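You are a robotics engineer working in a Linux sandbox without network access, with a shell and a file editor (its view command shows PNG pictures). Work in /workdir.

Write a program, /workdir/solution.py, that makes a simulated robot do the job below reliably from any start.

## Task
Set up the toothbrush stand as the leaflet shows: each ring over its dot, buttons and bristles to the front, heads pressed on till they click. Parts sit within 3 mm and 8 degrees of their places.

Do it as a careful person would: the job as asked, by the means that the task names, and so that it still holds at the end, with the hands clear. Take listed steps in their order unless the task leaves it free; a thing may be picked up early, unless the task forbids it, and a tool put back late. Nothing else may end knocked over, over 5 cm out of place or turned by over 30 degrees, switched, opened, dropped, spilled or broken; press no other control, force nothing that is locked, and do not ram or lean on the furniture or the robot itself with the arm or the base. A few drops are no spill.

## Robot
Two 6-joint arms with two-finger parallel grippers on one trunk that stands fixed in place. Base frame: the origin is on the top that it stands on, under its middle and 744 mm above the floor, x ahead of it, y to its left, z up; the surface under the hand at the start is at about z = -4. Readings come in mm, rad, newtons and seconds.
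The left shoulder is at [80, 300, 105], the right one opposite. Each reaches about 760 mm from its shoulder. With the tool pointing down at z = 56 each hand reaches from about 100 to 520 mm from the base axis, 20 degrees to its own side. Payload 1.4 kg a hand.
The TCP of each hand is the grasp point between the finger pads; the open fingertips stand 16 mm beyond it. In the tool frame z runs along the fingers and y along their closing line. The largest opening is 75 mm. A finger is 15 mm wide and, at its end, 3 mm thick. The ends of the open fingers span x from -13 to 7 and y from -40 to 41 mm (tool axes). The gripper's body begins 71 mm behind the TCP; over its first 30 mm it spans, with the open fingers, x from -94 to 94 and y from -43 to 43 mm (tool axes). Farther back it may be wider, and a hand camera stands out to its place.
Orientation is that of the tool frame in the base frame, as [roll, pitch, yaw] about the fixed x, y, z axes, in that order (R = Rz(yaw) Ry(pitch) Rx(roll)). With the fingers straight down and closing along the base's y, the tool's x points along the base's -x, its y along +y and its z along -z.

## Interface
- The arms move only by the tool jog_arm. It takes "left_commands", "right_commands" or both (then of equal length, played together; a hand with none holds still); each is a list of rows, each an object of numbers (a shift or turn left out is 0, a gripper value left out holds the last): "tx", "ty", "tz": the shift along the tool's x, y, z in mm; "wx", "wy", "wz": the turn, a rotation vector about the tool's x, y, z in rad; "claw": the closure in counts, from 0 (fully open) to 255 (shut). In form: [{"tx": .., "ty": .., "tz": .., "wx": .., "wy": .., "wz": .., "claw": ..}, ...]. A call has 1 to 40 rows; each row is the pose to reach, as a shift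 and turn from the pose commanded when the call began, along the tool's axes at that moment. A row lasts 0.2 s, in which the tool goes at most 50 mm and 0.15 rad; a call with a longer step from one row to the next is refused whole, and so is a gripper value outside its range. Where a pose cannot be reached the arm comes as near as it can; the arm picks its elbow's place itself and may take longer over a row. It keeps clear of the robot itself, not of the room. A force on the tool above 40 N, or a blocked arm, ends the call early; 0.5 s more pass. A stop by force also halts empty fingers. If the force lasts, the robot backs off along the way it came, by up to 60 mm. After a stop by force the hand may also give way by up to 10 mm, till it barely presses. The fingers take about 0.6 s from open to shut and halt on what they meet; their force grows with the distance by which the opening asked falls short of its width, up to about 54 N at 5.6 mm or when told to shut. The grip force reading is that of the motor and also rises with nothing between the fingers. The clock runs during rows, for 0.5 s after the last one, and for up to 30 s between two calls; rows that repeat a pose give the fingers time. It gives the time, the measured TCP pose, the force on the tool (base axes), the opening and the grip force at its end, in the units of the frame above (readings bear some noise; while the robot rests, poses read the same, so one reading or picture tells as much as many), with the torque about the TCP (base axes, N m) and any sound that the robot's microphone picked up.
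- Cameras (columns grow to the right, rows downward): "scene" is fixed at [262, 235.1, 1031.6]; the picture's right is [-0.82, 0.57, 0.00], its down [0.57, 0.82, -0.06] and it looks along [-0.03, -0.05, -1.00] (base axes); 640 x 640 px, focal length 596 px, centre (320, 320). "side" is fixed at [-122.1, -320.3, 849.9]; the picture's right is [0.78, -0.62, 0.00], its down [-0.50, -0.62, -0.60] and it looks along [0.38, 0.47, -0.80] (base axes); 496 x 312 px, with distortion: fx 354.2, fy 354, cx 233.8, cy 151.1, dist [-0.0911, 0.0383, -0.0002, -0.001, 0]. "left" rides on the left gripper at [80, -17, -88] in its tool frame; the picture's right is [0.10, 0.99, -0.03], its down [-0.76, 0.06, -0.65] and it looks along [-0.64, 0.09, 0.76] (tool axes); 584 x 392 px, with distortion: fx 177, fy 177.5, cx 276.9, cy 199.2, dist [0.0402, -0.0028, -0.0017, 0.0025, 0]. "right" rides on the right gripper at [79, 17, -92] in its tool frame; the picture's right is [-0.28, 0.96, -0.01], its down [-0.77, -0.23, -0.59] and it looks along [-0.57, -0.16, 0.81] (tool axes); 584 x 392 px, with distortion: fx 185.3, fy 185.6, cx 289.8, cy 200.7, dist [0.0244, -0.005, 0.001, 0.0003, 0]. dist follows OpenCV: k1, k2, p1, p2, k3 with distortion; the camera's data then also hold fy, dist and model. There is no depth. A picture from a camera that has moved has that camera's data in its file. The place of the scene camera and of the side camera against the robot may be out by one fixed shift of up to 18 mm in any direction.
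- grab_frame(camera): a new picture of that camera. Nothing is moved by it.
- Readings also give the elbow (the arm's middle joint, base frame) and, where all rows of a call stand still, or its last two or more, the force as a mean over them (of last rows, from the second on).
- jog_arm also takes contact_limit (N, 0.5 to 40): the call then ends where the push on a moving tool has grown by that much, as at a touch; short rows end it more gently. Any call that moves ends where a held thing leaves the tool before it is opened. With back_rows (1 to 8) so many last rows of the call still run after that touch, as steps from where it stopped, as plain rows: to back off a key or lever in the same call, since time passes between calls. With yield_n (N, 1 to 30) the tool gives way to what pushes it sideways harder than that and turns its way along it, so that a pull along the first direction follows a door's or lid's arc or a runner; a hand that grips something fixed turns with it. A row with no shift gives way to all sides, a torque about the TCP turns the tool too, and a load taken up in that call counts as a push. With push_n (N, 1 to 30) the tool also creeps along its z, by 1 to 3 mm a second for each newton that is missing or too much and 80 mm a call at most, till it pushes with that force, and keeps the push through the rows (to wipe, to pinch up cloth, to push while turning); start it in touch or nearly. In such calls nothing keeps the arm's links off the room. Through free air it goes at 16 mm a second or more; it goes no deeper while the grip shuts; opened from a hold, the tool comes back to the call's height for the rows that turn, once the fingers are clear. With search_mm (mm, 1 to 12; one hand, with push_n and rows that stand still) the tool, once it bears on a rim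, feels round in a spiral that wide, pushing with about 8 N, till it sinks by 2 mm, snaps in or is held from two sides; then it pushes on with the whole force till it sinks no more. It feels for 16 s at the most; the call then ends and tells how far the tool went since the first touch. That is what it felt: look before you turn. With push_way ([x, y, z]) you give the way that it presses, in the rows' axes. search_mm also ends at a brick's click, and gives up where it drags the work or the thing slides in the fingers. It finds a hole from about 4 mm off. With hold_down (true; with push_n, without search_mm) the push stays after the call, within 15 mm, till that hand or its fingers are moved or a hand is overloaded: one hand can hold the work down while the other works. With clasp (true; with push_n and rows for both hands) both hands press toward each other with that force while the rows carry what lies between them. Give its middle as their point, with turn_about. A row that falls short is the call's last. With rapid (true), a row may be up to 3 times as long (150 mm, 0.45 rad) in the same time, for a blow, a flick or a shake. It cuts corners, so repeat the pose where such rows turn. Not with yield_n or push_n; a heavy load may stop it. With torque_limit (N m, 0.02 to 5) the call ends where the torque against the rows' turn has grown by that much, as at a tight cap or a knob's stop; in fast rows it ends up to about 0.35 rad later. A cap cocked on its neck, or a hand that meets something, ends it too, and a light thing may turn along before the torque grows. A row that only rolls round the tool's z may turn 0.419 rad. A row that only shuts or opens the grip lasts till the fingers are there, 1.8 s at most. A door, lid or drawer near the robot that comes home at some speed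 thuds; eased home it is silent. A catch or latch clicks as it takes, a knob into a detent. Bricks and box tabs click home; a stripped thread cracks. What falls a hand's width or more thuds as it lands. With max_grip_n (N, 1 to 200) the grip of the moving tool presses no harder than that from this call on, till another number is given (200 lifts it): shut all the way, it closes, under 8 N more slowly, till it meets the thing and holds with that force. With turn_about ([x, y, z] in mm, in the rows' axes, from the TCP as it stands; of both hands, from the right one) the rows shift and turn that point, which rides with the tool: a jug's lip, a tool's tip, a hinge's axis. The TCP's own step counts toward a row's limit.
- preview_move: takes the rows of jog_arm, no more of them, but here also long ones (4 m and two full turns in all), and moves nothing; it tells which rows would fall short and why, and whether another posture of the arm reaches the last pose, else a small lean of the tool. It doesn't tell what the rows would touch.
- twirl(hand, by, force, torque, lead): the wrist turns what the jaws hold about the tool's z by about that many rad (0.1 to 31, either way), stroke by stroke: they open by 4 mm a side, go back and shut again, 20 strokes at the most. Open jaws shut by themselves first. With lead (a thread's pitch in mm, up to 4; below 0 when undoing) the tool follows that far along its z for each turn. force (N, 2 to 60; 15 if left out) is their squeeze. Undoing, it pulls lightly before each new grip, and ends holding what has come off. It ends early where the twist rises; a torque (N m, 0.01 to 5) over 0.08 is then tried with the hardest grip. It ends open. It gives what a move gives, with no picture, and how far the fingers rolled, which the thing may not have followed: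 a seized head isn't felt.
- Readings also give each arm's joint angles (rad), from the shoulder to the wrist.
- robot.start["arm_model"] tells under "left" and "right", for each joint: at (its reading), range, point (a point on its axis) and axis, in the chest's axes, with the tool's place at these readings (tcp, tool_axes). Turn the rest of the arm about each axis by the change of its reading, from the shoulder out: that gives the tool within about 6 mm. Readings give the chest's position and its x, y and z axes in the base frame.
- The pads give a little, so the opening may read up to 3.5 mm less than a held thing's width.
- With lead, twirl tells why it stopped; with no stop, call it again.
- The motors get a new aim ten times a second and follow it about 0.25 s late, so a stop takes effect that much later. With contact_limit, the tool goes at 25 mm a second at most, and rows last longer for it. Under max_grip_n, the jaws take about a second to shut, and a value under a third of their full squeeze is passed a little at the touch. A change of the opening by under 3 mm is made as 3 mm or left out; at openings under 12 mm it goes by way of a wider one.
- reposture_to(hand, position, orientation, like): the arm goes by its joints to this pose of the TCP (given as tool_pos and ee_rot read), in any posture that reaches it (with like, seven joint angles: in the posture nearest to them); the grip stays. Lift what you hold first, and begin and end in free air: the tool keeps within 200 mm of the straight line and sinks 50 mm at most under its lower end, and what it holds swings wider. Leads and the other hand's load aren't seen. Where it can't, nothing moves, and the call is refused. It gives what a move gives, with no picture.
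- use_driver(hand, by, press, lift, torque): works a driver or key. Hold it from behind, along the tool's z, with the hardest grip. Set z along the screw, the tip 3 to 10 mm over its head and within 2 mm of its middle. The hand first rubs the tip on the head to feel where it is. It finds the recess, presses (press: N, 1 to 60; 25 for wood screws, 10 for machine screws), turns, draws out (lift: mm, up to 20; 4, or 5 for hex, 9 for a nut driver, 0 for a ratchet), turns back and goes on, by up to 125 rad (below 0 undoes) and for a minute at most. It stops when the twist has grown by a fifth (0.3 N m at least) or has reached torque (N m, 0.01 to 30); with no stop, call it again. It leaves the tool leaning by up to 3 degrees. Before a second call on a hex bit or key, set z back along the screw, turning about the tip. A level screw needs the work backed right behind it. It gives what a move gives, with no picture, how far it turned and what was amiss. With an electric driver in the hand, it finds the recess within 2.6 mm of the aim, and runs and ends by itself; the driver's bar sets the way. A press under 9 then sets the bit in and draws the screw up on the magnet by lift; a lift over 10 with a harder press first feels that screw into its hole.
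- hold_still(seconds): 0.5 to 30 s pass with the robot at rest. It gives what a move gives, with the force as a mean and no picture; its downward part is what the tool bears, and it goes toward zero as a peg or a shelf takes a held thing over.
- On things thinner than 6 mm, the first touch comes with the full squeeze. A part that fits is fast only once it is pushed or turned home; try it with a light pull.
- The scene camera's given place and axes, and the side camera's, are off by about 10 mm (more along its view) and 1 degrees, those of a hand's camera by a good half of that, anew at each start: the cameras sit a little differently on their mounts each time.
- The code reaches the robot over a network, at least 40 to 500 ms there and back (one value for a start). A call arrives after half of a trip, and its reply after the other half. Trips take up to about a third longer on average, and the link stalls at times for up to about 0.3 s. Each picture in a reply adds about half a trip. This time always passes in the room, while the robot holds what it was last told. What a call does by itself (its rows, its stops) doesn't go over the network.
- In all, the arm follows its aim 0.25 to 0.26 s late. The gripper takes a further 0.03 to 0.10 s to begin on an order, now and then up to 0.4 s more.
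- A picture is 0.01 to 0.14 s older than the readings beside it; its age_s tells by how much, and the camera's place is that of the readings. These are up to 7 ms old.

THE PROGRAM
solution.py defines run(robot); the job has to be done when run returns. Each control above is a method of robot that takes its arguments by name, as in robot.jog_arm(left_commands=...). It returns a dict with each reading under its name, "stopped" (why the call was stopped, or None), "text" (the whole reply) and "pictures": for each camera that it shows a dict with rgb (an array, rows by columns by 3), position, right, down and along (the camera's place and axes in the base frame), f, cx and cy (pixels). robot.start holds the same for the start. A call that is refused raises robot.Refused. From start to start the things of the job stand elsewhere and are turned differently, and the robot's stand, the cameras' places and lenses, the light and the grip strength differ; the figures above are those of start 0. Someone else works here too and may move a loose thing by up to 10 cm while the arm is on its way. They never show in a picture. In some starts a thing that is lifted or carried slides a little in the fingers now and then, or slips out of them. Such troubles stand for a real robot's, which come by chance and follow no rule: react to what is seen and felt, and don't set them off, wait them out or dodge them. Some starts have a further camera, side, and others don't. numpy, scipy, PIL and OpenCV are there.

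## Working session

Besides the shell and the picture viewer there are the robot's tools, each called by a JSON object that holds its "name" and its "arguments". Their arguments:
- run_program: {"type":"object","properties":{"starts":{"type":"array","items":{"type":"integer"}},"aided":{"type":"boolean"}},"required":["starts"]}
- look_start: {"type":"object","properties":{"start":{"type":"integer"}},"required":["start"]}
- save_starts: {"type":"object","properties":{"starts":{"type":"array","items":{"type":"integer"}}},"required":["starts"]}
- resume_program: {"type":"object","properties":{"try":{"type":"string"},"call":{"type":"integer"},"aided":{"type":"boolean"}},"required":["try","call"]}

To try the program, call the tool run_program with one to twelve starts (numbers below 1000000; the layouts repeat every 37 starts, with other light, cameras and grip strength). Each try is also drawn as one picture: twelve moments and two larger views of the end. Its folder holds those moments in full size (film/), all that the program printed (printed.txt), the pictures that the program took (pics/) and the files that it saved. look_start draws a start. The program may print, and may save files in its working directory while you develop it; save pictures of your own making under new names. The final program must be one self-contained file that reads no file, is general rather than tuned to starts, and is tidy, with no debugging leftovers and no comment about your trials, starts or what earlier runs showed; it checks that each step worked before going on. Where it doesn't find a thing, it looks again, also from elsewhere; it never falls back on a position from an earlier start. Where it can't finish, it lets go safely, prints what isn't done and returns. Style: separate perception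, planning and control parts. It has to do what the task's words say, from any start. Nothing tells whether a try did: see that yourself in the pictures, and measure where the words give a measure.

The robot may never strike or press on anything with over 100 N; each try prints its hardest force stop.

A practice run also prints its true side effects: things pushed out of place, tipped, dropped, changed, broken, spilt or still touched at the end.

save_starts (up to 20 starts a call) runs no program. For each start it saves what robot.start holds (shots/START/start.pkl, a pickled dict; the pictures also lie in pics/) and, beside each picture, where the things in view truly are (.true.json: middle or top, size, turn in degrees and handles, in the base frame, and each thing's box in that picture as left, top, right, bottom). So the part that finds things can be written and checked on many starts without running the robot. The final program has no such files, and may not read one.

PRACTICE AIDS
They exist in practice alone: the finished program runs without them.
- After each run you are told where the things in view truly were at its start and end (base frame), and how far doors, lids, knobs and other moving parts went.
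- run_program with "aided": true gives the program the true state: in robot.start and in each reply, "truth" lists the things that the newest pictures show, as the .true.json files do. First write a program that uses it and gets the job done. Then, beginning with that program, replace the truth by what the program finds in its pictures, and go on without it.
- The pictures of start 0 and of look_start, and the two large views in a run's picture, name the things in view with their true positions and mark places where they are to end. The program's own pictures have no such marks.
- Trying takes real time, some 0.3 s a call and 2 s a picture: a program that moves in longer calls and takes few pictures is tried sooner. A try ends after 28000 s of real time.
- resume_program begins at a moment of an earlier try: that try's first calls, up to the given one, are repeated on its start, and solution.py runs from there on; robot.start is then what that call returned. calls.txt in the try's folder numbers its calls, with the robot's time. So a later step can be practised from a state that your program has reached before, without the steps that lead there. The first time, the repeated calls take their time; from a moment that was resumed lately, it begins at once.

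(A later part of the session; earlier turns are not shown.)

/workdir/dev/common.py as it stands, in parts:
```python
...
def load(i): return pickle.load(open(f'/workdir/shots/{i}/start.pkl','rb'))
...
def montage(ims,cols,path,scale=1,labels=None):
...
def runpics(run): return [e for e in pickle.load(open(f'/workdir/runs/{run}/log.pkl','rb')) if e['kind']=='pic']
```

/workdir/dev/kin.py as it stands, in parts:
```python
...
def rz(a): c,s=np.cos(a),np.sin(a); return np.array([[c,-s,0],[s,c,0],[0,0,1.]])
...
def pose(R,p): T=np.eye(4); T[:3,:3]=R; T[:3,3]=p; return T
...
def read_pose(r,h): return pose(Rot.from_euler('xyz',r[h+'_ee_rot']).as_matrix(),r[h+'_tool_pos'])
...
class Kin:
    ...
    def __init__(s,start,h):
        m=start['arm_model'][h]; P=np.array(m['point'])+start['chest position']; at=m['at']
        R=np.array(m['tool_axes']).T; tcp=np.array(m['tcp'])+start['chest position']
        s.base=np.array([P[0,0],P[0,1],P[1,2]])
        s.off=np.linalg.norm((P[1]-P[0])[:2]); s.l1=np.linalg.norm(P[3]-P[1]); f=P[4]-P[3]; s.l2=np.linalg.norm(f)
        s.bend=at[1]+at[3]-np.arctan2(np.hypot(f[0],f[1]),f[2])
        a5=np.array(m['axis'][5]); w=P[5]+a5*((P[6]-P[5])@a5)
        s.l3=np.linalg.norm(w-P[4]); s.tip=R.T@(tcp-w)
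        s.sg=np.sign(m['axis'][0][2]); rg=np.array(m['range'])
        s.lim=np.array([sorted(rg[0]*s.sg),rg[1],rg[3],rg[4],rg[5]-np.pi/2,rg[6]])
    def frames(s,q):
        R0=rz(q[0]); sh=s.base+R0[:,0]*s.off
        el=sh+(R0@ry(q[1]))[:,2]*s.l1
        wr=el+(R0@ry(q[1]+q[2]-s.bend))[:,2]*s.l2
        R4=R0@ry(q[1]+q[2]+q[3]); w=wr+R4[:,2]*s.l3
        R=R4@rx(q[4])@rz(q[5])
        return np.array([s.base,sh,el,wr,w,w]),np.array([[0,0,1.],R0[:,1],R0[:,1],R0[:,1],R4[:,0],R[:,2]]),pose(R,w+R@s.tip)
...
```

View /workdir/pics/a.png

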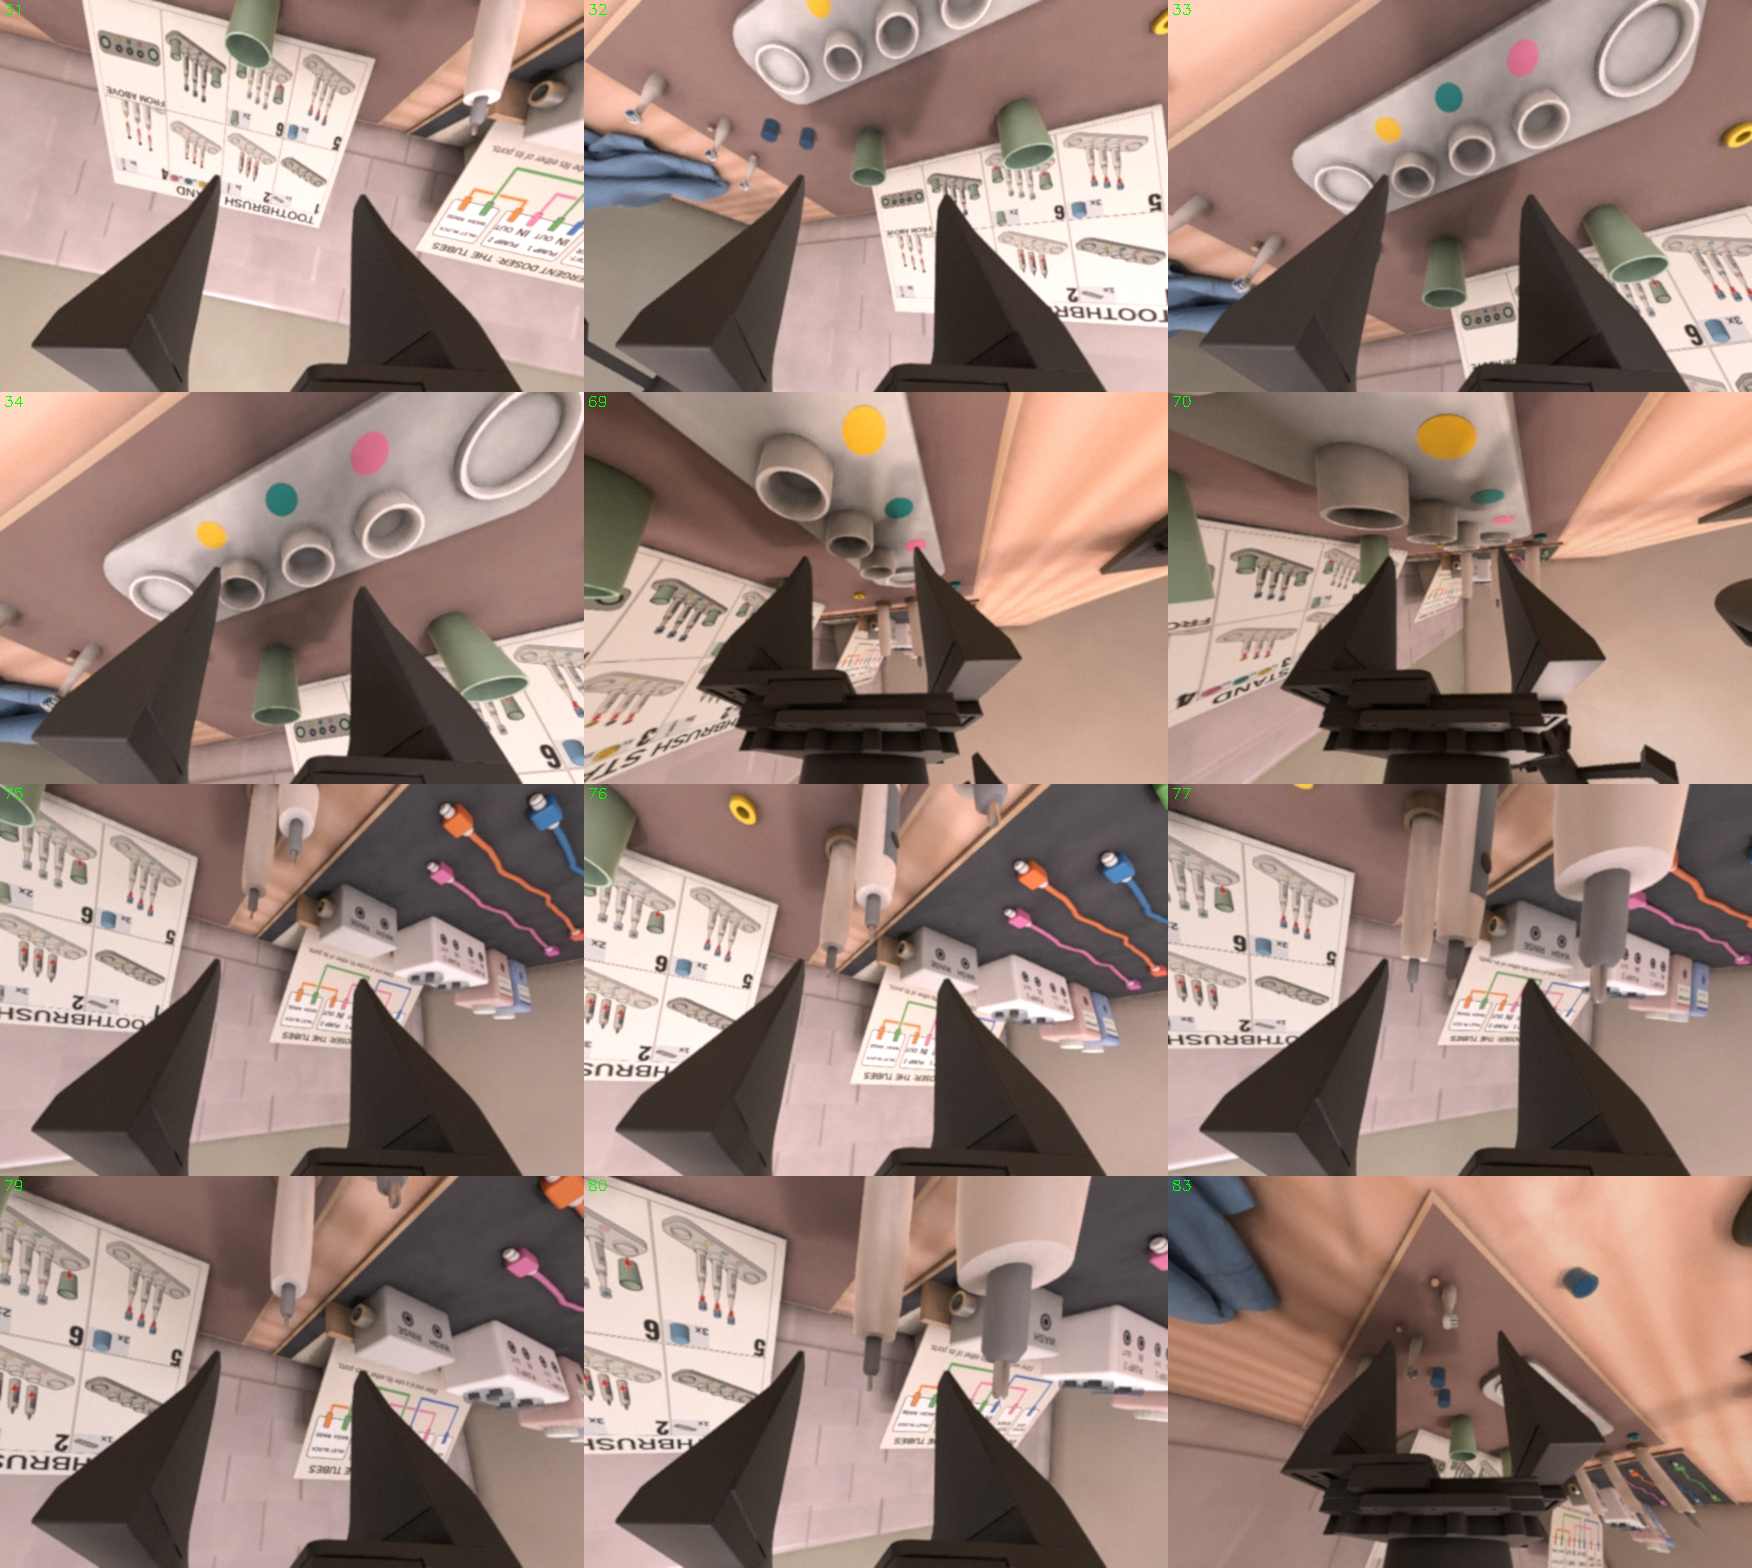

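View /workdir/pics/b.png

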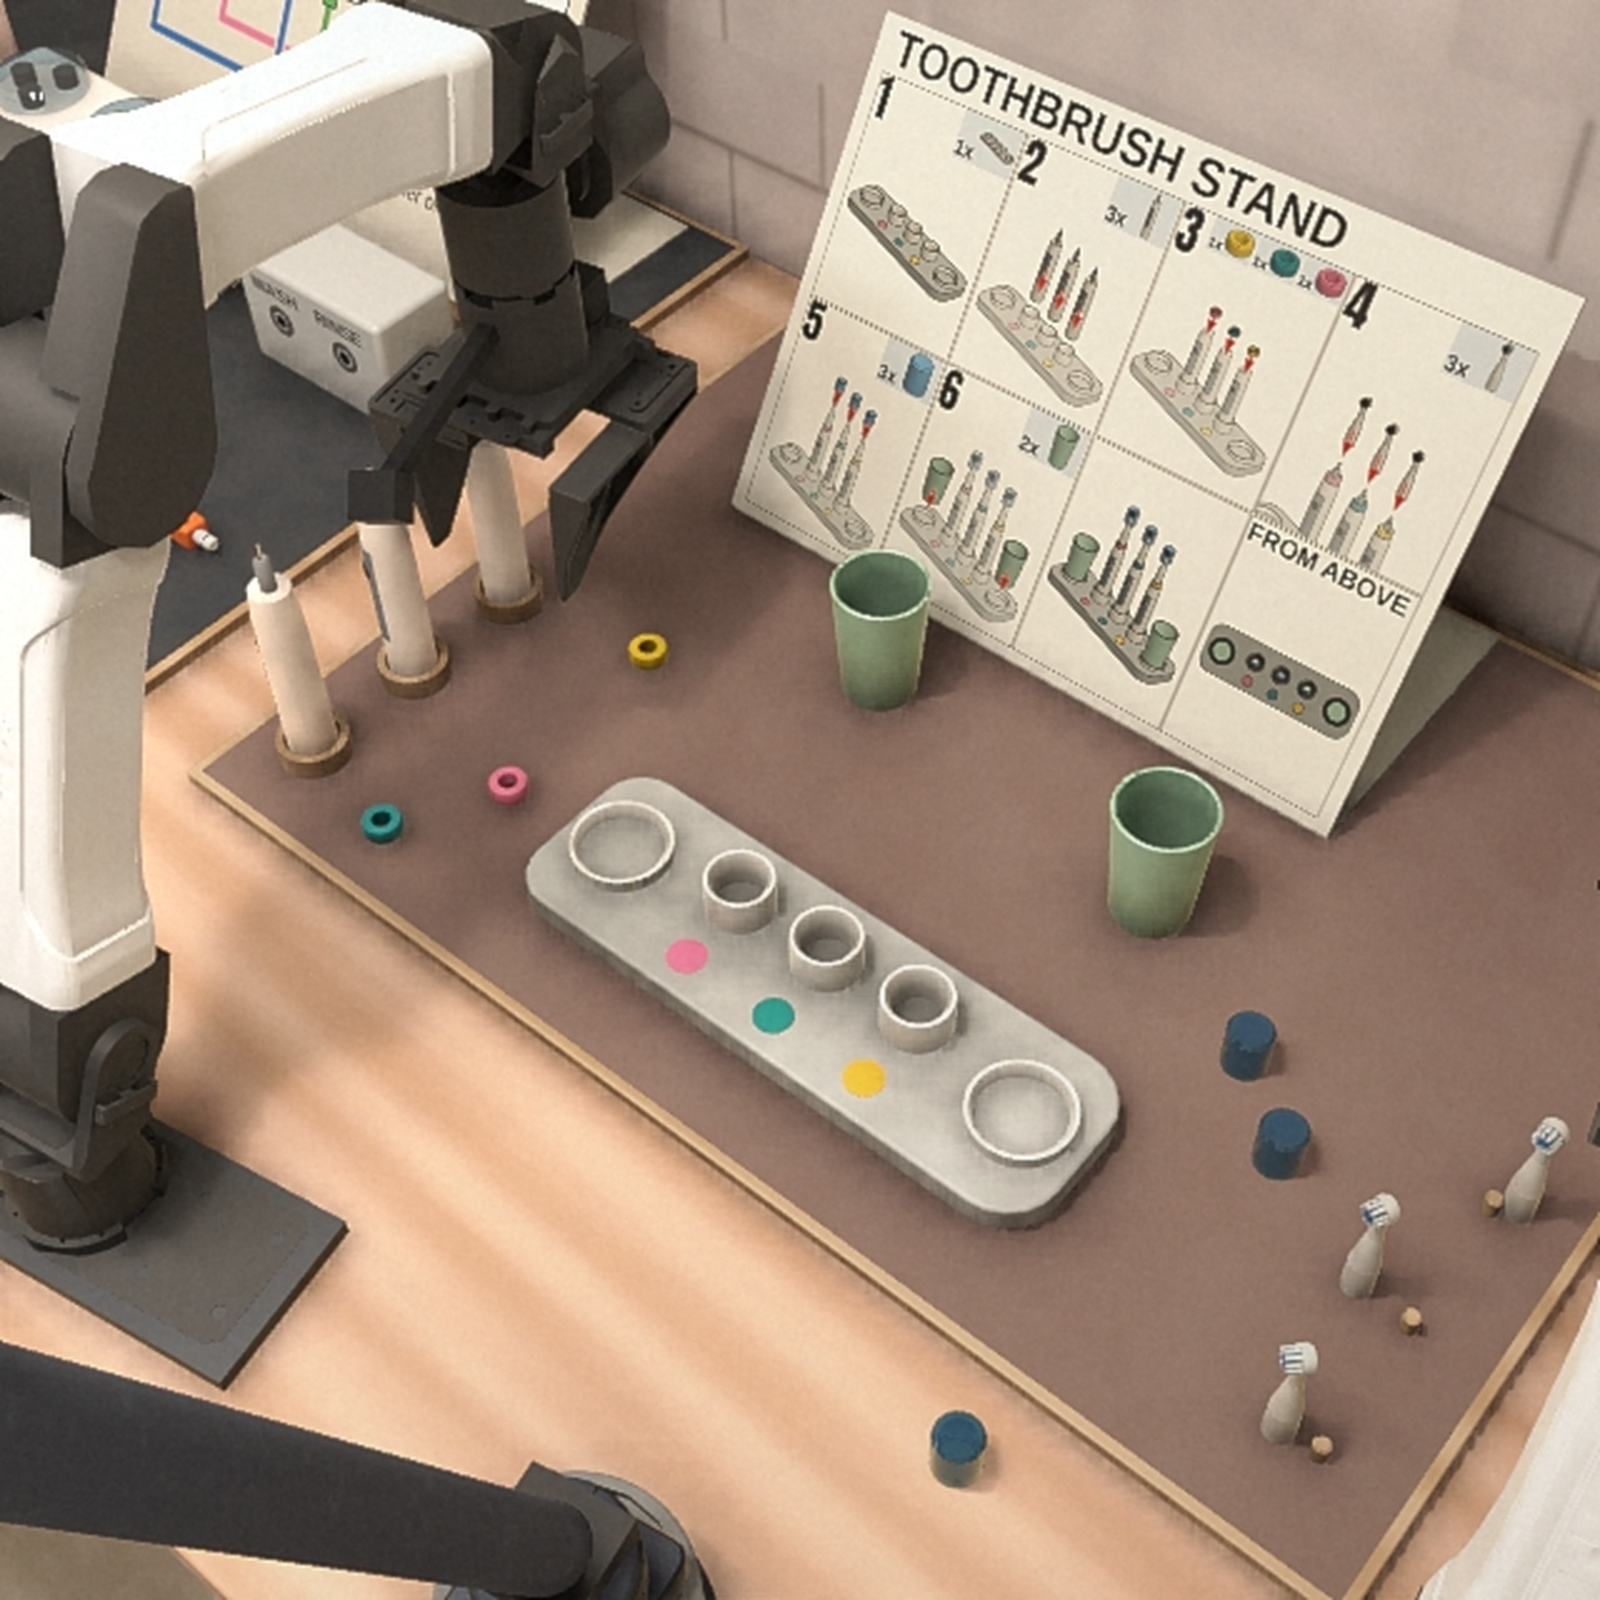

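```bash
cd /workdir/dev; python -c "
from common import *
P=runpics('005_start2'); Q=runpics('005_start0')
ks=[85,88,91]
montage([X[k]['pic']['rgb'][:220,180:400][::-1,::-1] for X in (P,Q) for k in ks],3,'a.png',scale=2.2)
ks=[94,95,96,97]
print([(k,P[k]['cam']) for k in range(88,100)])
montage([P[k]['pic']['rgb'][::-1,::-1] for k in [93,95,97]]+[Q[97]['pic']['rgb'][::-1,::-1]],2,'b.png')
"
```

```text
[(88, 'right'), (89, 'right'), (90, 'right'), (91, 'right'), (92, 'left'), (93, 'right'), (94, 'left'), (95, 'right'), (96, 'left'), (97, 'right'), (98, 'scene'), (99, 'side')]
```

View /workdir/pics/a.png

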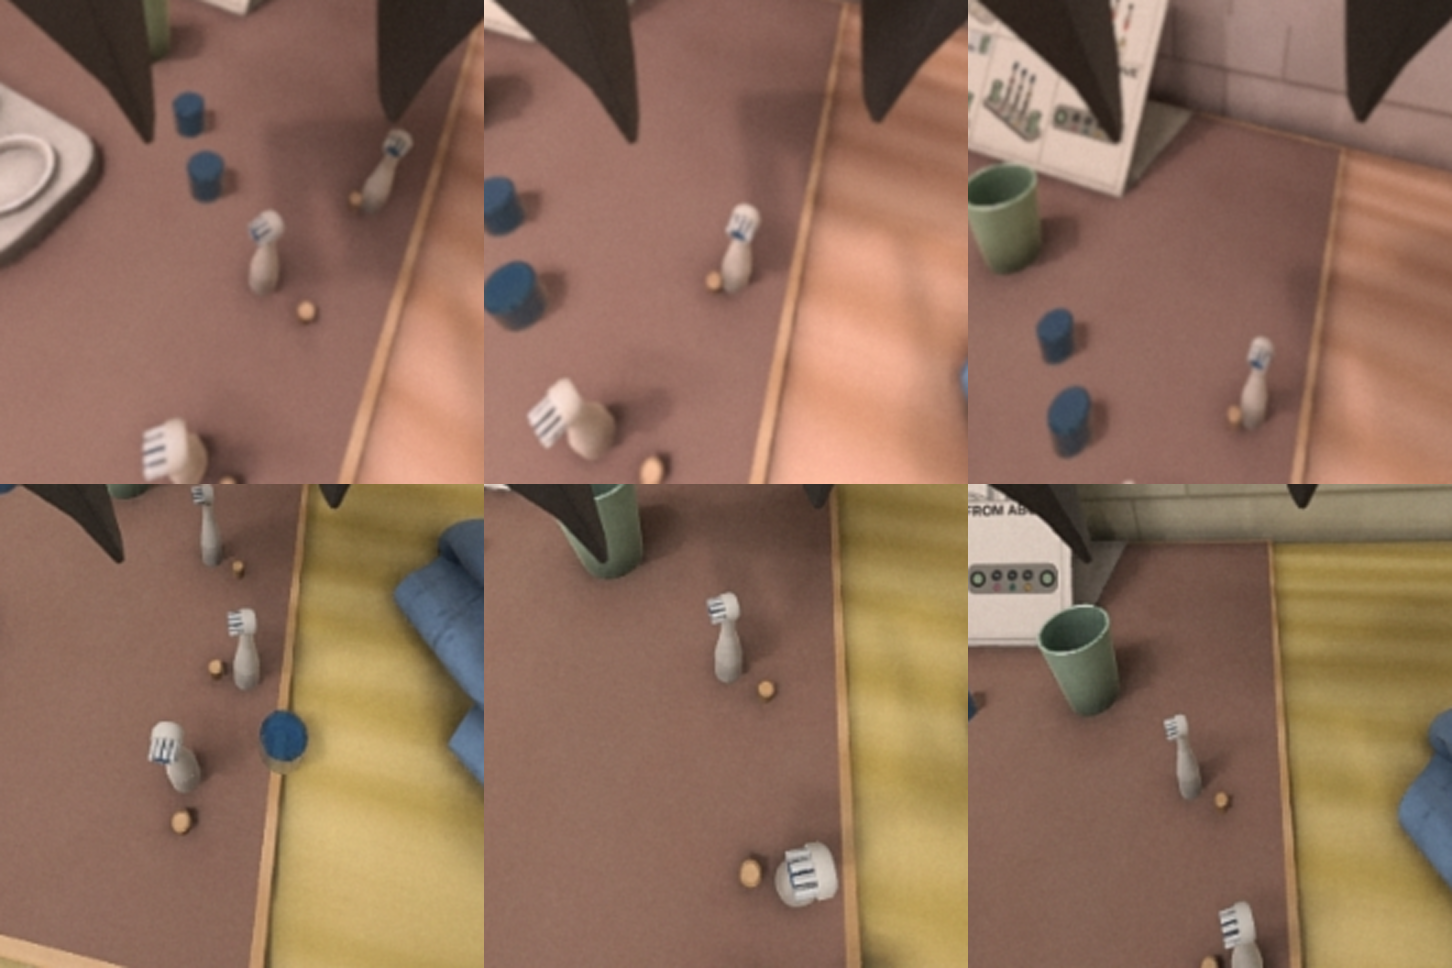

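View /workdir/pics/b.png

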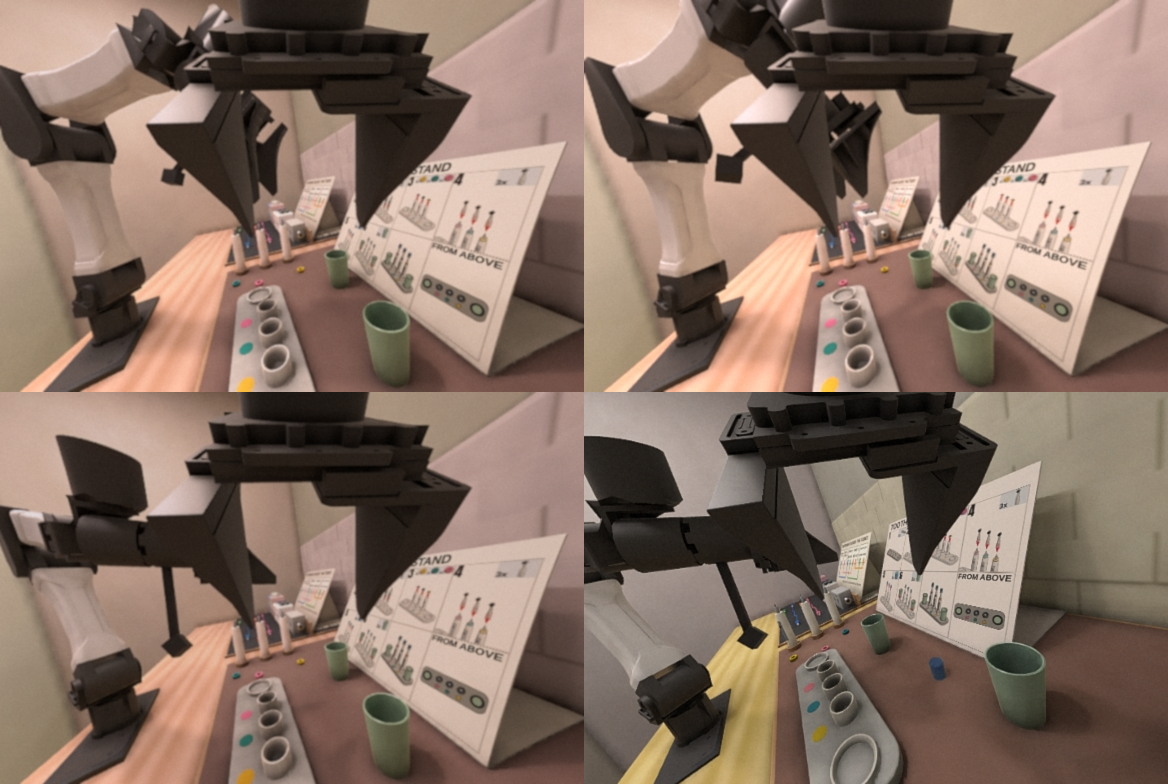

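```bash
cd /workdir/dev; cat > ba.py <<'E'
from common import *; from kin import *
import sys
from scipy.optimize import least_squares
from scipy.sparse import lil_matrix, coo_matrix
from scipy.sparse.linalg import spsolve
np.set_printoptions(precision=2,suppress=True,linewidth=160)
def camT(p): return pose(Rot.from_matrix(np.array([p['right'],p['down'],p['along']]).T).as_matrix(),p['position'])
def K(p): return np.array([[p['f'],0,p['cx']-.5],[0,p.get('fy',p['f']),p['cy']-.5],[0,0,1]])
def tracks(run):
    P=[e for e in runpics(run) if e['cam'] in('left','right')]
    mask={h:cv2.erode((np.percentile([e['pic']['rgb'].mean(2) for e in P if e['cam']==h],60,axis=0)>85).astype(np.uint8),np.ones((17,17))) for h in('left','right')}
    sift=cv2.SIFT_create(contrastThreshold=0.02,enable_precise_upscale=True); F=[]
    for e in P:
        p=e['pic']; k,d=sift.detectAndCompute(cv2.cvtColor(p['rgb'],cv2.COLOR_RGB2GRAY),mask[e['cam']])
        uv=np.array([x.pt for x in k]); n=cv2.undistortPointsIter(uv[:,None],K(p),p['dist'],None,None,(3,30,1e-6))[:,0]
        d=np.sqrt(d/d.sum(1,keepdims=True)); F.append((n,d,uv,np.array([x.size for x in k])))
    par={}
    def find(a):
        while par.setdefault(a,a)!=a: par[a]=par[par[a]]; a=par[a]
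        return a
    for i in range(len(P)):
        for j in range(i):
            S=F[i][1]@F[j][1].T; b=S.argmax(1); s=np.sort(S,1); D=np.sqrt(np.maximum(2-2*s[:,-2:],0))
            g=np.where((D[:,1]<0.65*D[:,0])&(S.argmax(0)[b]==np.arange(len(b))))[0]
            if len(g)<12: continue
            E,m=cv2.findEssentialMat(F[i][0][g],F[j][0][b[g]],np.eye(3),cv2.RANSAC,0.99,0.004)
            if m is None or m.sum()<12: continue
            for a in g[m[:,0]>0]: par[find((i,a))]=find((j,b[a]))
    T={}
    for a in list(par): T.setdefault(find(a),[]).append(a)
    T=[t for t in T.values() if len(t)>=4 and len(set(a for a,b in t))>0.85*len(t)]
    obs=[];X=[]
    for t in T:
        A=np.zeros((3,3));b=np.zeros(3);ds=[]
        for i,a in t:
            C=camT(P[i]['pic']); d=C[:3,:3]@np.r_[F[i][0][a],1]; d/=np.linalg.norm(d); M=np.eye(3)-np.outer(d,d);A+=M;b+=M@C[:3,3];ds.append(d)
        if np.linalg.eigvalsh(A)[0]/len(t)<0.005: continue
        x=np.linalg.solve(A,b)
        e=[(lambda c:np.linalg.norm(c[:2]/c[2]-F[i][0][a]) if c[2]>30 else 9)((inv(camT(P[i]['pic']))@np.r_[x,1])) for i,a in t]
        if np.median(e)>0.08 or max(e)>1: continue
        for i,a in t: obs.append((i,len(X),*F[i][0][a],F[i][3][a]))
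        X.append(x)
    return [dict(h=e['cam'],C=camT(e['pic']),T=read_pose(e['state'],e['cam']),cmd=e['cmd'],state=e['state']) for e in P],np.array(X),np.array(obs)
def skew(v):
    z=np.zeros(len(v)); return np.stack([np.stack([z,-v[:,2],v[:,1]],1),np.stack([v[:,2],z,-v[:,0]],1),np.stack([-v[:,1],v[:,0],z],1)],1)
def ba(V,X,obs):
    R=np.array([v['C'][:3,:3] for v in V]);p=np.array([v['C'][:3,3] for v in V]);R0=R.copy();p0=p.copy();X=X.copy()
    ci=obs[:,0].astype(int);pi=obs[:,1].astype(int);n=len(V);m=len(X)
    for it in range(40):
        c=np.einsum('nji,nj->ni',R[ci],X[pi]-p[ci]); r=(c[:,:2]/c[:,2:]-obs[:,2:4])*200
        e=np.linalg.norm(r,axis=1); sg=max(0.5,10*0.7**it); w=1/np.sqrt(1+(e/sg)**2)/0.4
        Jc=np.zeros((len(c),2,3));Jc[:,0,0]=Jc[:,1,1]=200/c[:,2];Jc[:,:,2]=-200*c[:,:2]/c[:,2:]**2
        JX=Jc@R[ci].transpose(0,2,1); J=np.concatenate([-JX,Jc@skew(c),JX],2)*w[:,None,None]
        cols=np.concatenate([ci[:,None]*6+np.arange(6),6*n+pi[:,None]*3+np.arange(3)],1)
        A=coo_matrix((J.ravel(),(np.repeat(np.arange(2*len(c)),9),np.repeat(cols,2,0).ravel())),shape=(2*len(c),6*n+3*m)).tocsr()
        W=np.r_[np.tile([1/30**2]*3+[1/0.2**2]*3,n),np.full(3*m,1e-5)]
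        r0=np.r_[np.c_[p-p0,lg(R0.transpose(0,2,1)@R)].ravel(),np.zeros(3*m)]
        import scipy.sparse as sp
        H=(A.T@A+sp.diags(W)).tocsc(); d=spsolve(H,-A.T@(r*w[:,None]).ravel()-W*r0)
        dc=d[:6*n].reshape(n,6);p+=dc[:,:3];R=R@rv(dc[:,3:]);X+=d[6*n:].reshape(m,3)
    print('median err',np.median(e),'n',len(e),'pts',m)
    Hd=H[:6*n,:6*n].toarray()
    for i,v in enumerate(V): v['E']=pose(R[i],p[i]);v['H']=Hd[6*i:6*i+6,6*i:6*i+6];v['n']=int(((ci==i)&(e<1)).sum())
    return X,e
if __name__=='__main__':
    run=sys.argv[1]; V,X,obs=tracks(run); X,e=ba(V,X,obs); pickle.dump((V,X,obs,e),open(f'/workdir/dev/ba_{run}.pkl','wb'))
    for v in V[:72:5]: print(v['h'],v['n'],v['E'][:3,3]-v['C'][:3,3],np.degrees(v['T'][:3,:3].T@lg(v['E'][:3,:3]@v['C'][:3,:3].T)),np.sqrt(np.diag(np.linalg.inv(v['H'])))[:3])
E
time python ba.py 005_start0; python ba.py 005_start2
```

```text
median err 0.34749742950492984 n 22313 pts 1799
left 374 [ 1.69  0.13 -1.25] [-1.65 -0.54 -0.63] [0.09 0.16 0.23]
left 168 [ 2.14 -2.37 -2.83] [-1.49 -0.61 -0.16] [0.14 0.21 0.47]
left 239 [ 0.57 -0.49 -3.12] [-2.08  0.2  -0.62] [0.16 0.19 0.31]
left 135 [ 0.01 -0.29 -5.52] [-1.75 -0.36 -0.66] [0.14 0.26 0.32]
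left 209 [ 2.18 -2.39 -0.11] [-1.56 -0.01  0.17] [0.12 0.19 0.39]
left 266 [ 6.   -2.53 -2.  ] [ 0.02 -1.53 -0.83] [0.19 0.17 0.38]
left 179 [ 4.22 -0.53 -2.85] [ 0.1  -1.66 -0.87] [0.21 0.16 0.32]
left 78 [ 1.04 -0.11 -2.25] [-1.85  0.1  -0.76] [0.22 0.39 0.35]
right 138 [-3.06 -3.2   0.51] [-0.68  0.85  0.67] [0.23 0.19 0.26]
right 218 [-5.82  1.04 -1.16] [-0.42  0.37  0.17] [0.23 0.19 0.44]
right 130 [-2.46 -1.38  1.82] [-0.58  0.84  0.45] [0.14 0.14 0.2 ]
right 296 [-5.79  3.18  1.43] [-0.53  0.49  0.42] [0.24 0.15 0.33]
right 266 [-2.47 -4.23 -1.47] [-0.72  0.76  0.25] [0.18 0.17 0.24]
right 227 [-0.65 -4.32  1.84] [-0.43  0.75  0.47] [0.26 0.21 0.24]
right 79 [-0.82 -3.92 -1.96] [-0.49  0.69  0.33] [0.44 0.28 0.42]
median err 0.2997102818604504 n 24264 pts 1835
left 408 [5.68 3.31 0.58] [-0.97 -0.95  0.95] [0.12 0.2  0.24]
left 210 [ 4.26 -4.89  1.38] [-0.6  -0.84  1.23] [0.14 0.2  0.39]
left 279 [ 3.11 -7.16 -3.68] [-1.08 -0.44  0.91] [0.19 0.19 0.34]
left 260 [ 1.21 -9.72 -1.65] [-1.28 -0.71  1.19] [0.28 0.32 0.5 ]
left 173 [ -6.74 -13.15   1.11] [-1.5   0.05  0.93] [0.31 0.38 0.5 ]
left 131 [ -6.3  -12.16   1.25] [-1.57  0.06  1.32] [0.33 0.32 0.53]
left 303 [ 5.78  4.12 -1.54] [-0.03 -1.12  0.9 ] [0.2  0.26 0.34]
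left 59 [-2.04 -8.99 -3.75] [-0.5  -0.63  0.99] [0.27 0.48 0.43]
right 348 [-3.8   1.15 -0.32] [ 0.25  1.97 -2.45] [0.24 0.13 0.31]
right 257 [-2.88 -0.44 -0.74] [-0.33  1.53 -2.44] [0.23 0.21 0.29]
right 165 [-6.03  0.4  -4.05] [ 0.32  1.72 -2.5 ] [0.35 0.26 0.49]
right 67 [ 0.92  2.32 -1.52] [-0.83  0.71 -1.19] [0.36 0.18 0.31]
right 239 [-5.67  0.61  0.14] [ 0.48  1.72 -2.6 ] [0.3  0.2  0.38]
right 177 [-2.41  1.93 -0.56] [-0.47  1.81 -1.99] [0.24 0.18 0.21]
right 64 [-3.84  0.09 -2.95] [-0.35  1.6  -2.25] [0.47 0.43 0.7 ]
real	2m21.542s
user	2m53.419s
sys	0m4.599s
```

```bash
cd /workdir/dev; cat > fiterr.py <<'E'
from common import *; from kin import *
import sys
from scipy.optimize import least_squares
np.set_printoptions(precision=2,suppress=True,linewidth=160)
def gravity(k,q):
    P,A,T=k.frames(q); z=T[:3,2]
    ms=[(1,1.47,(P[1]+P[2])/2),(2,0.98,(P[2]+P[3])/2),(3,0.47,(P[3]+P[4]*3)/4),(4,0.40,P[4]+z*10),(5,0.6,P[4]+z*80+T[:3,0]*10)]
    return np.array([sum(m*A[j]@np.cross((c-P[j])/1000,[0,0,-9.81]) for l,m,c in ms if l>=j) for j in range(6)])
for run in sys.argv[1:]:
    V,X,obs,e=pickle.load(open(f'ba_{run}.pkl','rb')); s=load(int(run.split('start')[1])); Ks={h:Kin(s,h) for h in('left','right')}
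    V=[v for v in V if v['n']>90]
    for v in V:
        k=Ks[v['h']]; v['q']=k.ik(v['T']); v['lag']=k.ik(v['cmd'])-v['q']; v['g']=gravity(k,v['q']); v['M']=inv(v['T'])@v['C']; v['L']=np.linalg.cholesky(v['H']).T
    for h in Ks:
        m=np.mean([v['lag'] for v in V if v['h']==h],0)
        for v in V:
            if v['h']==h: v['sg']=np.clip((v['lag']-m)/0.004,-1,1)
    sizes=dict(mount=6,off=6,comp=6,back=6,base=6,link=4)
    for use in [['mount'],['mount','off'],['mount','off','comp'],['mount','off','back'],['mount','off','comp','back'],['mount','off','comp','back','base','link']]:
        n=sum(sizes[u] for u in use)
        def unpack(x):
            o={};i=7
            for h in Ks:
                o[h]={u:np.zeros(sizes[u]) for u in sizes}
                for u in use: o[h][u]=x[i:i+sizes[u]]; i+=sizes[u]
            return o
        def res(x,raw=False):
            o=unpack(x);out=[];G=pose(rv(x[3:6]/1000),x[:3])
            for v in V:
                a=o[v['h']];k=Ks[v['h']]; sv=(k.off,k.l1,k.l2,k.l3); k.off,k.l1,k.l2,k.l3=sv+a['link']
                C=pose(rv(a['base'][3:]/1000),a['base'][:3])@k.fk(v['q']+(a['off']+a['comp']*v['g']+a['back']*v['sg'])/1000)@v['M']@pose(rv(a['mount'][3:]/1000),a['mount'][:3]); k.off,k.l1,k.l2,k.l3=sv
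                E=v['E'].copy();E[:3,3]*=1+x[6]/1000;E=G@E
                d=np.r_[C[:3,3]-E[:3,3],lg(E[:3,:3].T@C[:3,:3])]
                out.append(d if raw else d/[.5,.5,.5,.0015,.0015,.0015])
            return np.array(out) if raw else np.r_[np.ravel(out),x/30]
        r=least_squares(res,np.zeros(7+2*n),loss='soft_l1',max_nfev=12); d=res(r.x,True)
        print(run,use,'rms',np.sqrt((d**2).mean(0))*[1,1,1,1000,1000,1000])
        if len(use)>=4 or len(use)==2:
            print('  G',r.x[:7])
            for h,a in unpack(r.x).items(): print('  ',h,*[f'{u}{a[u]}' for u in use])
E
time python fiterr.py 005_start0 005_start2
```

```text
005_start0 ['mount'] rms [0.81 1.31 1.4  7.47 5.13 7.95]
005_start0 ['mount', 'off'] rms [0.6  0.61 0.48 2.28 3.42 2.09]
  G [ -4.87  -3.4   -0.41 -11.88  11.76 -15.26   4.92]
   left mount[-1.23 -5.06  1.46 14.35  0.15 -9.49] off[-11.88   8.86  -2.63 -17.41 -23.94  -5.66]
   right mount[  0.36   1.01 -10.68   8.08  -0.62  13.71] off[-8.83 17.78 -4.93  7.83 -0.16  3.08]
005_start0 ['mount', 'off', 'comp'] rms [0.56 0.57 0.41 1.42 3.05 1.97]
005_start0 ['mount', 'off', 'back'] rms [0.52 0.44 0.43 1.74 2.79 1.69]
005_start0 ['mount', 'off', 'comp', 'back'] rms [0.42 0.44 0.41 1.28 1.79 1.69]
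  G [ -4.99  -3.25  -1.61 -11.47  13.07 -15.92   4.  ]
   left mount[-0.89 -6.22  1.94 11.64 -0.25 -9.92] off[-15.08   8.4   -9.08 -20.84 -25.55  -7.37] comp[-0.    0.61  1.19  6.43 21.66  0.78] back[-3.45 -0.39 -0.55 -0.5  -1.92 -1.27]
   right mount[ -0.35  -0.31 -10.03   5.06   1.81  10.72] off[ -8.84  15.01 -13.35   1.83  -1.58   7.35] comp[-0.    0.56  1.61  9.1  23.11 -4.54] back[-2.86 -0.61 -0.5   0.41 -1.15 -1.2 ]
005_start0 ['mount', 'off', 'comp', 'back', 'base', 'link'] rms [0.38 0.38 0.35 1.13 1.68 1.  ]
  G [ -2.13  -2.71   1.26  -8.38   9.69  -2.71 -20.79]
   left mount[ -0.83  -2.83   2.65  11.33   0.23 -10.77] off[ -1.32   6.9   -6.58 -18.86 -26.14  -6.35] comp[-0.    0.49  0.57  4.39 23.25  7.78] back[-3.16 -0.32 -0.44 -0.66 -1.43 -1.12] base[-3.41 -6.13 -0.26  3.41 -0.4  -0.68] link[ 0.09 -6.25 -6.22 -2.71]
   right mount[  0.21   4.28 -10.04   4.5    1.75  11.  ] off[  0.92  15.6  -16.3    8.9   -4.26   8.35] comp[ -0.     0.77   1.94   8.05  28.17 -12.74] back[-3.43 -0.84 -0.7  -0.21 -1.47 -1.23] base[ 5.57  8.89 -0.99  5.65 -9.73  3.12] link[-0.65 -6.21 -5.88 -0.  ]
005_start2 ['mount'] rms [ 1.28  1.75  1.42  4.7   5.43 10.21]
005_start2 ['mount', 'off'] rms [0.64 0.6  0.62 2.02 3.24 1.81]
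  G [  9.82  -4.71  -3.99  -9.73  -3.19 -29.52  -2.23]
   left mount[-5.38 -0.3  16.29  6.53 -7.62  8.12] off[-19.79   4.32   3.37 -34.29  -5.05  10.49]
   right mount[ -1.05   1.03  -2.28   7.74  10.68 -19.23] off[-20.53   6.67  10.01   9.02   0.93 -15.51]
005_start2 ['mount', 'off', 'comp'] rms [1.68 2.68 1.26 3.96 3.55 3.92]
005_start2 ['mount', 'off', 'back'] rms [0.64 0.57 0.66 2.18 2.48 1.67]
005_start2 ['mount', 'off', 'comp', 'back'] rms [1.68 2.76 1.31 3.7  3.1  3.38]
  G [ 3.92 -3.73 -1.18 -3.43  4.4  -8.97 -0.45]
   left mount[-5.42 -1.91 11.53 -1.56 -3.48  9.57] off[-5.36 -0.98 -0.67 -2.58 -5.62  8.94] comp[-0.    0.79 -1.83 -0.73  0.38  0.03] back[-2.01 -0.06 -0.2  -1.57 -2.83  0.11]
   right mount[ -3.51   4.25  -0.38   4.82   7.14 -10.34] off[  5.62   1.45   0.86   2.37  -0.36 -12.76] comp[-0.    0.59  3.3   1.27  0.36  0.01] back[ 0.07  1.4   0.42  0.87 -2.   -0.58]
005_start2 ['mount', 'off', 'comp', 'back', 'base', 'link'] rms [0.38 0.5  0.55 1.24 2.2  1.21]
  G [ 6.64 -3.92 -1.55 -6.53 -1.83 -5.34 -1.84]
   left mount[-5.15 -0.85 16.34  4.38 -8.47  7.42] off[  0.12  -0.07  -6.8  -23.34  -6.59  10.54] comp[-0.    0.52  0.51 -1.13  6.86  0.05] back[-2.5  -0.58 -0.23 -0.96 -2.08 -1.15] base[-9.76  1.45 -0.87  2.75  2.96  3.16] link[ 1.11  1.35  0.79 -1.02]
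   right mount[ -1.21  -0.41  -2.12   6.39   9.55 -16.6 ] off[  1.01   0.52   2.78   8.4   -0.38 -18.66] comp[0.   0.7  1.69 4.13 3.93 0.09] back[-2.27 -0.75 -0.7   0.23 -1.94 -1.32] base[ 3.12  2.47  2.41  3.79 -1.16  2.09] link[0.32 0.81 1.24 0.15]
real	0m46.913s
user	0m59.592s
sys	0m0.044s
```

```bash
cd /workdir
cd dev; cat > geo0.py <<'E'
from common import *; from kin import *; from ba import camT,K
from scipy.optimize import least_squares
np.set_printoptions(precision=2,suppress=True,linewidth=160)
class View:
    def __init__(s,p,T): s.p=p;s.T=T;s.K=K(p);s.d=np.array(p.get('dist',np.zeros(5)),float);s.img=p['rgb'].astype(np.float32)
    def proj(s,X):
        c=(X-s.T[:3,3])@s.T[:3,:3]; z=np.maximum(c[...,2],1); x=np.clip(c[...,0]/z,-2.2,2.2);y=np.clip(c[...,1]/z,-2,2);r=x*x+y*y;k1,k2,p1,p2,_=s.d;g=1+k1*r+k2*r*r
        return np.stack([(x*g+2*p1*x*y+p2*(r+2*x*x))*s.K[0,0]+s.K[0,2],(y*g+p1*(r+2*y*y)+2*p2*x*y)*s.K[1,1]+s.K[1,2]],-1)
    def warp(s,X): u=s.proj(X).astype(np.float32); return cv2.remap(s.p['rgb'],u[...,0],u[...,1],cv2.INTER_CUBIC)
def views(run):
    V,X,obs,e=pickle.load(open(f'/workdir/dev/ba_{run}.pkl','rb')); P=[e for e in runpics(run) if e['cam'] in('left','right')]
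    return [View(e['pic'],v['E']) for e,v in zip(P,V)],V
if __name__=='__main__':
    W,V=views('005_start0')
    S=pose(rz(np.radians(-97)),[277,99,5]); ims=[]
    for k in [33,34,69]:
      for z in [14,40]:
        x,y=np.meshgrid(np.arange(-180,180,.5),np.arange(70,-70,-.5)); im=W[k].warp(np.stack([x,y,x*0+z],-1)@S[:3,:3].T+S[:3,3])
        im[::40,::4]=0; im[::4,::40]=0; ims.append(im)
    montage(ims,2,'a.png')
E
python geo0.py
```

```text
(no output)
```

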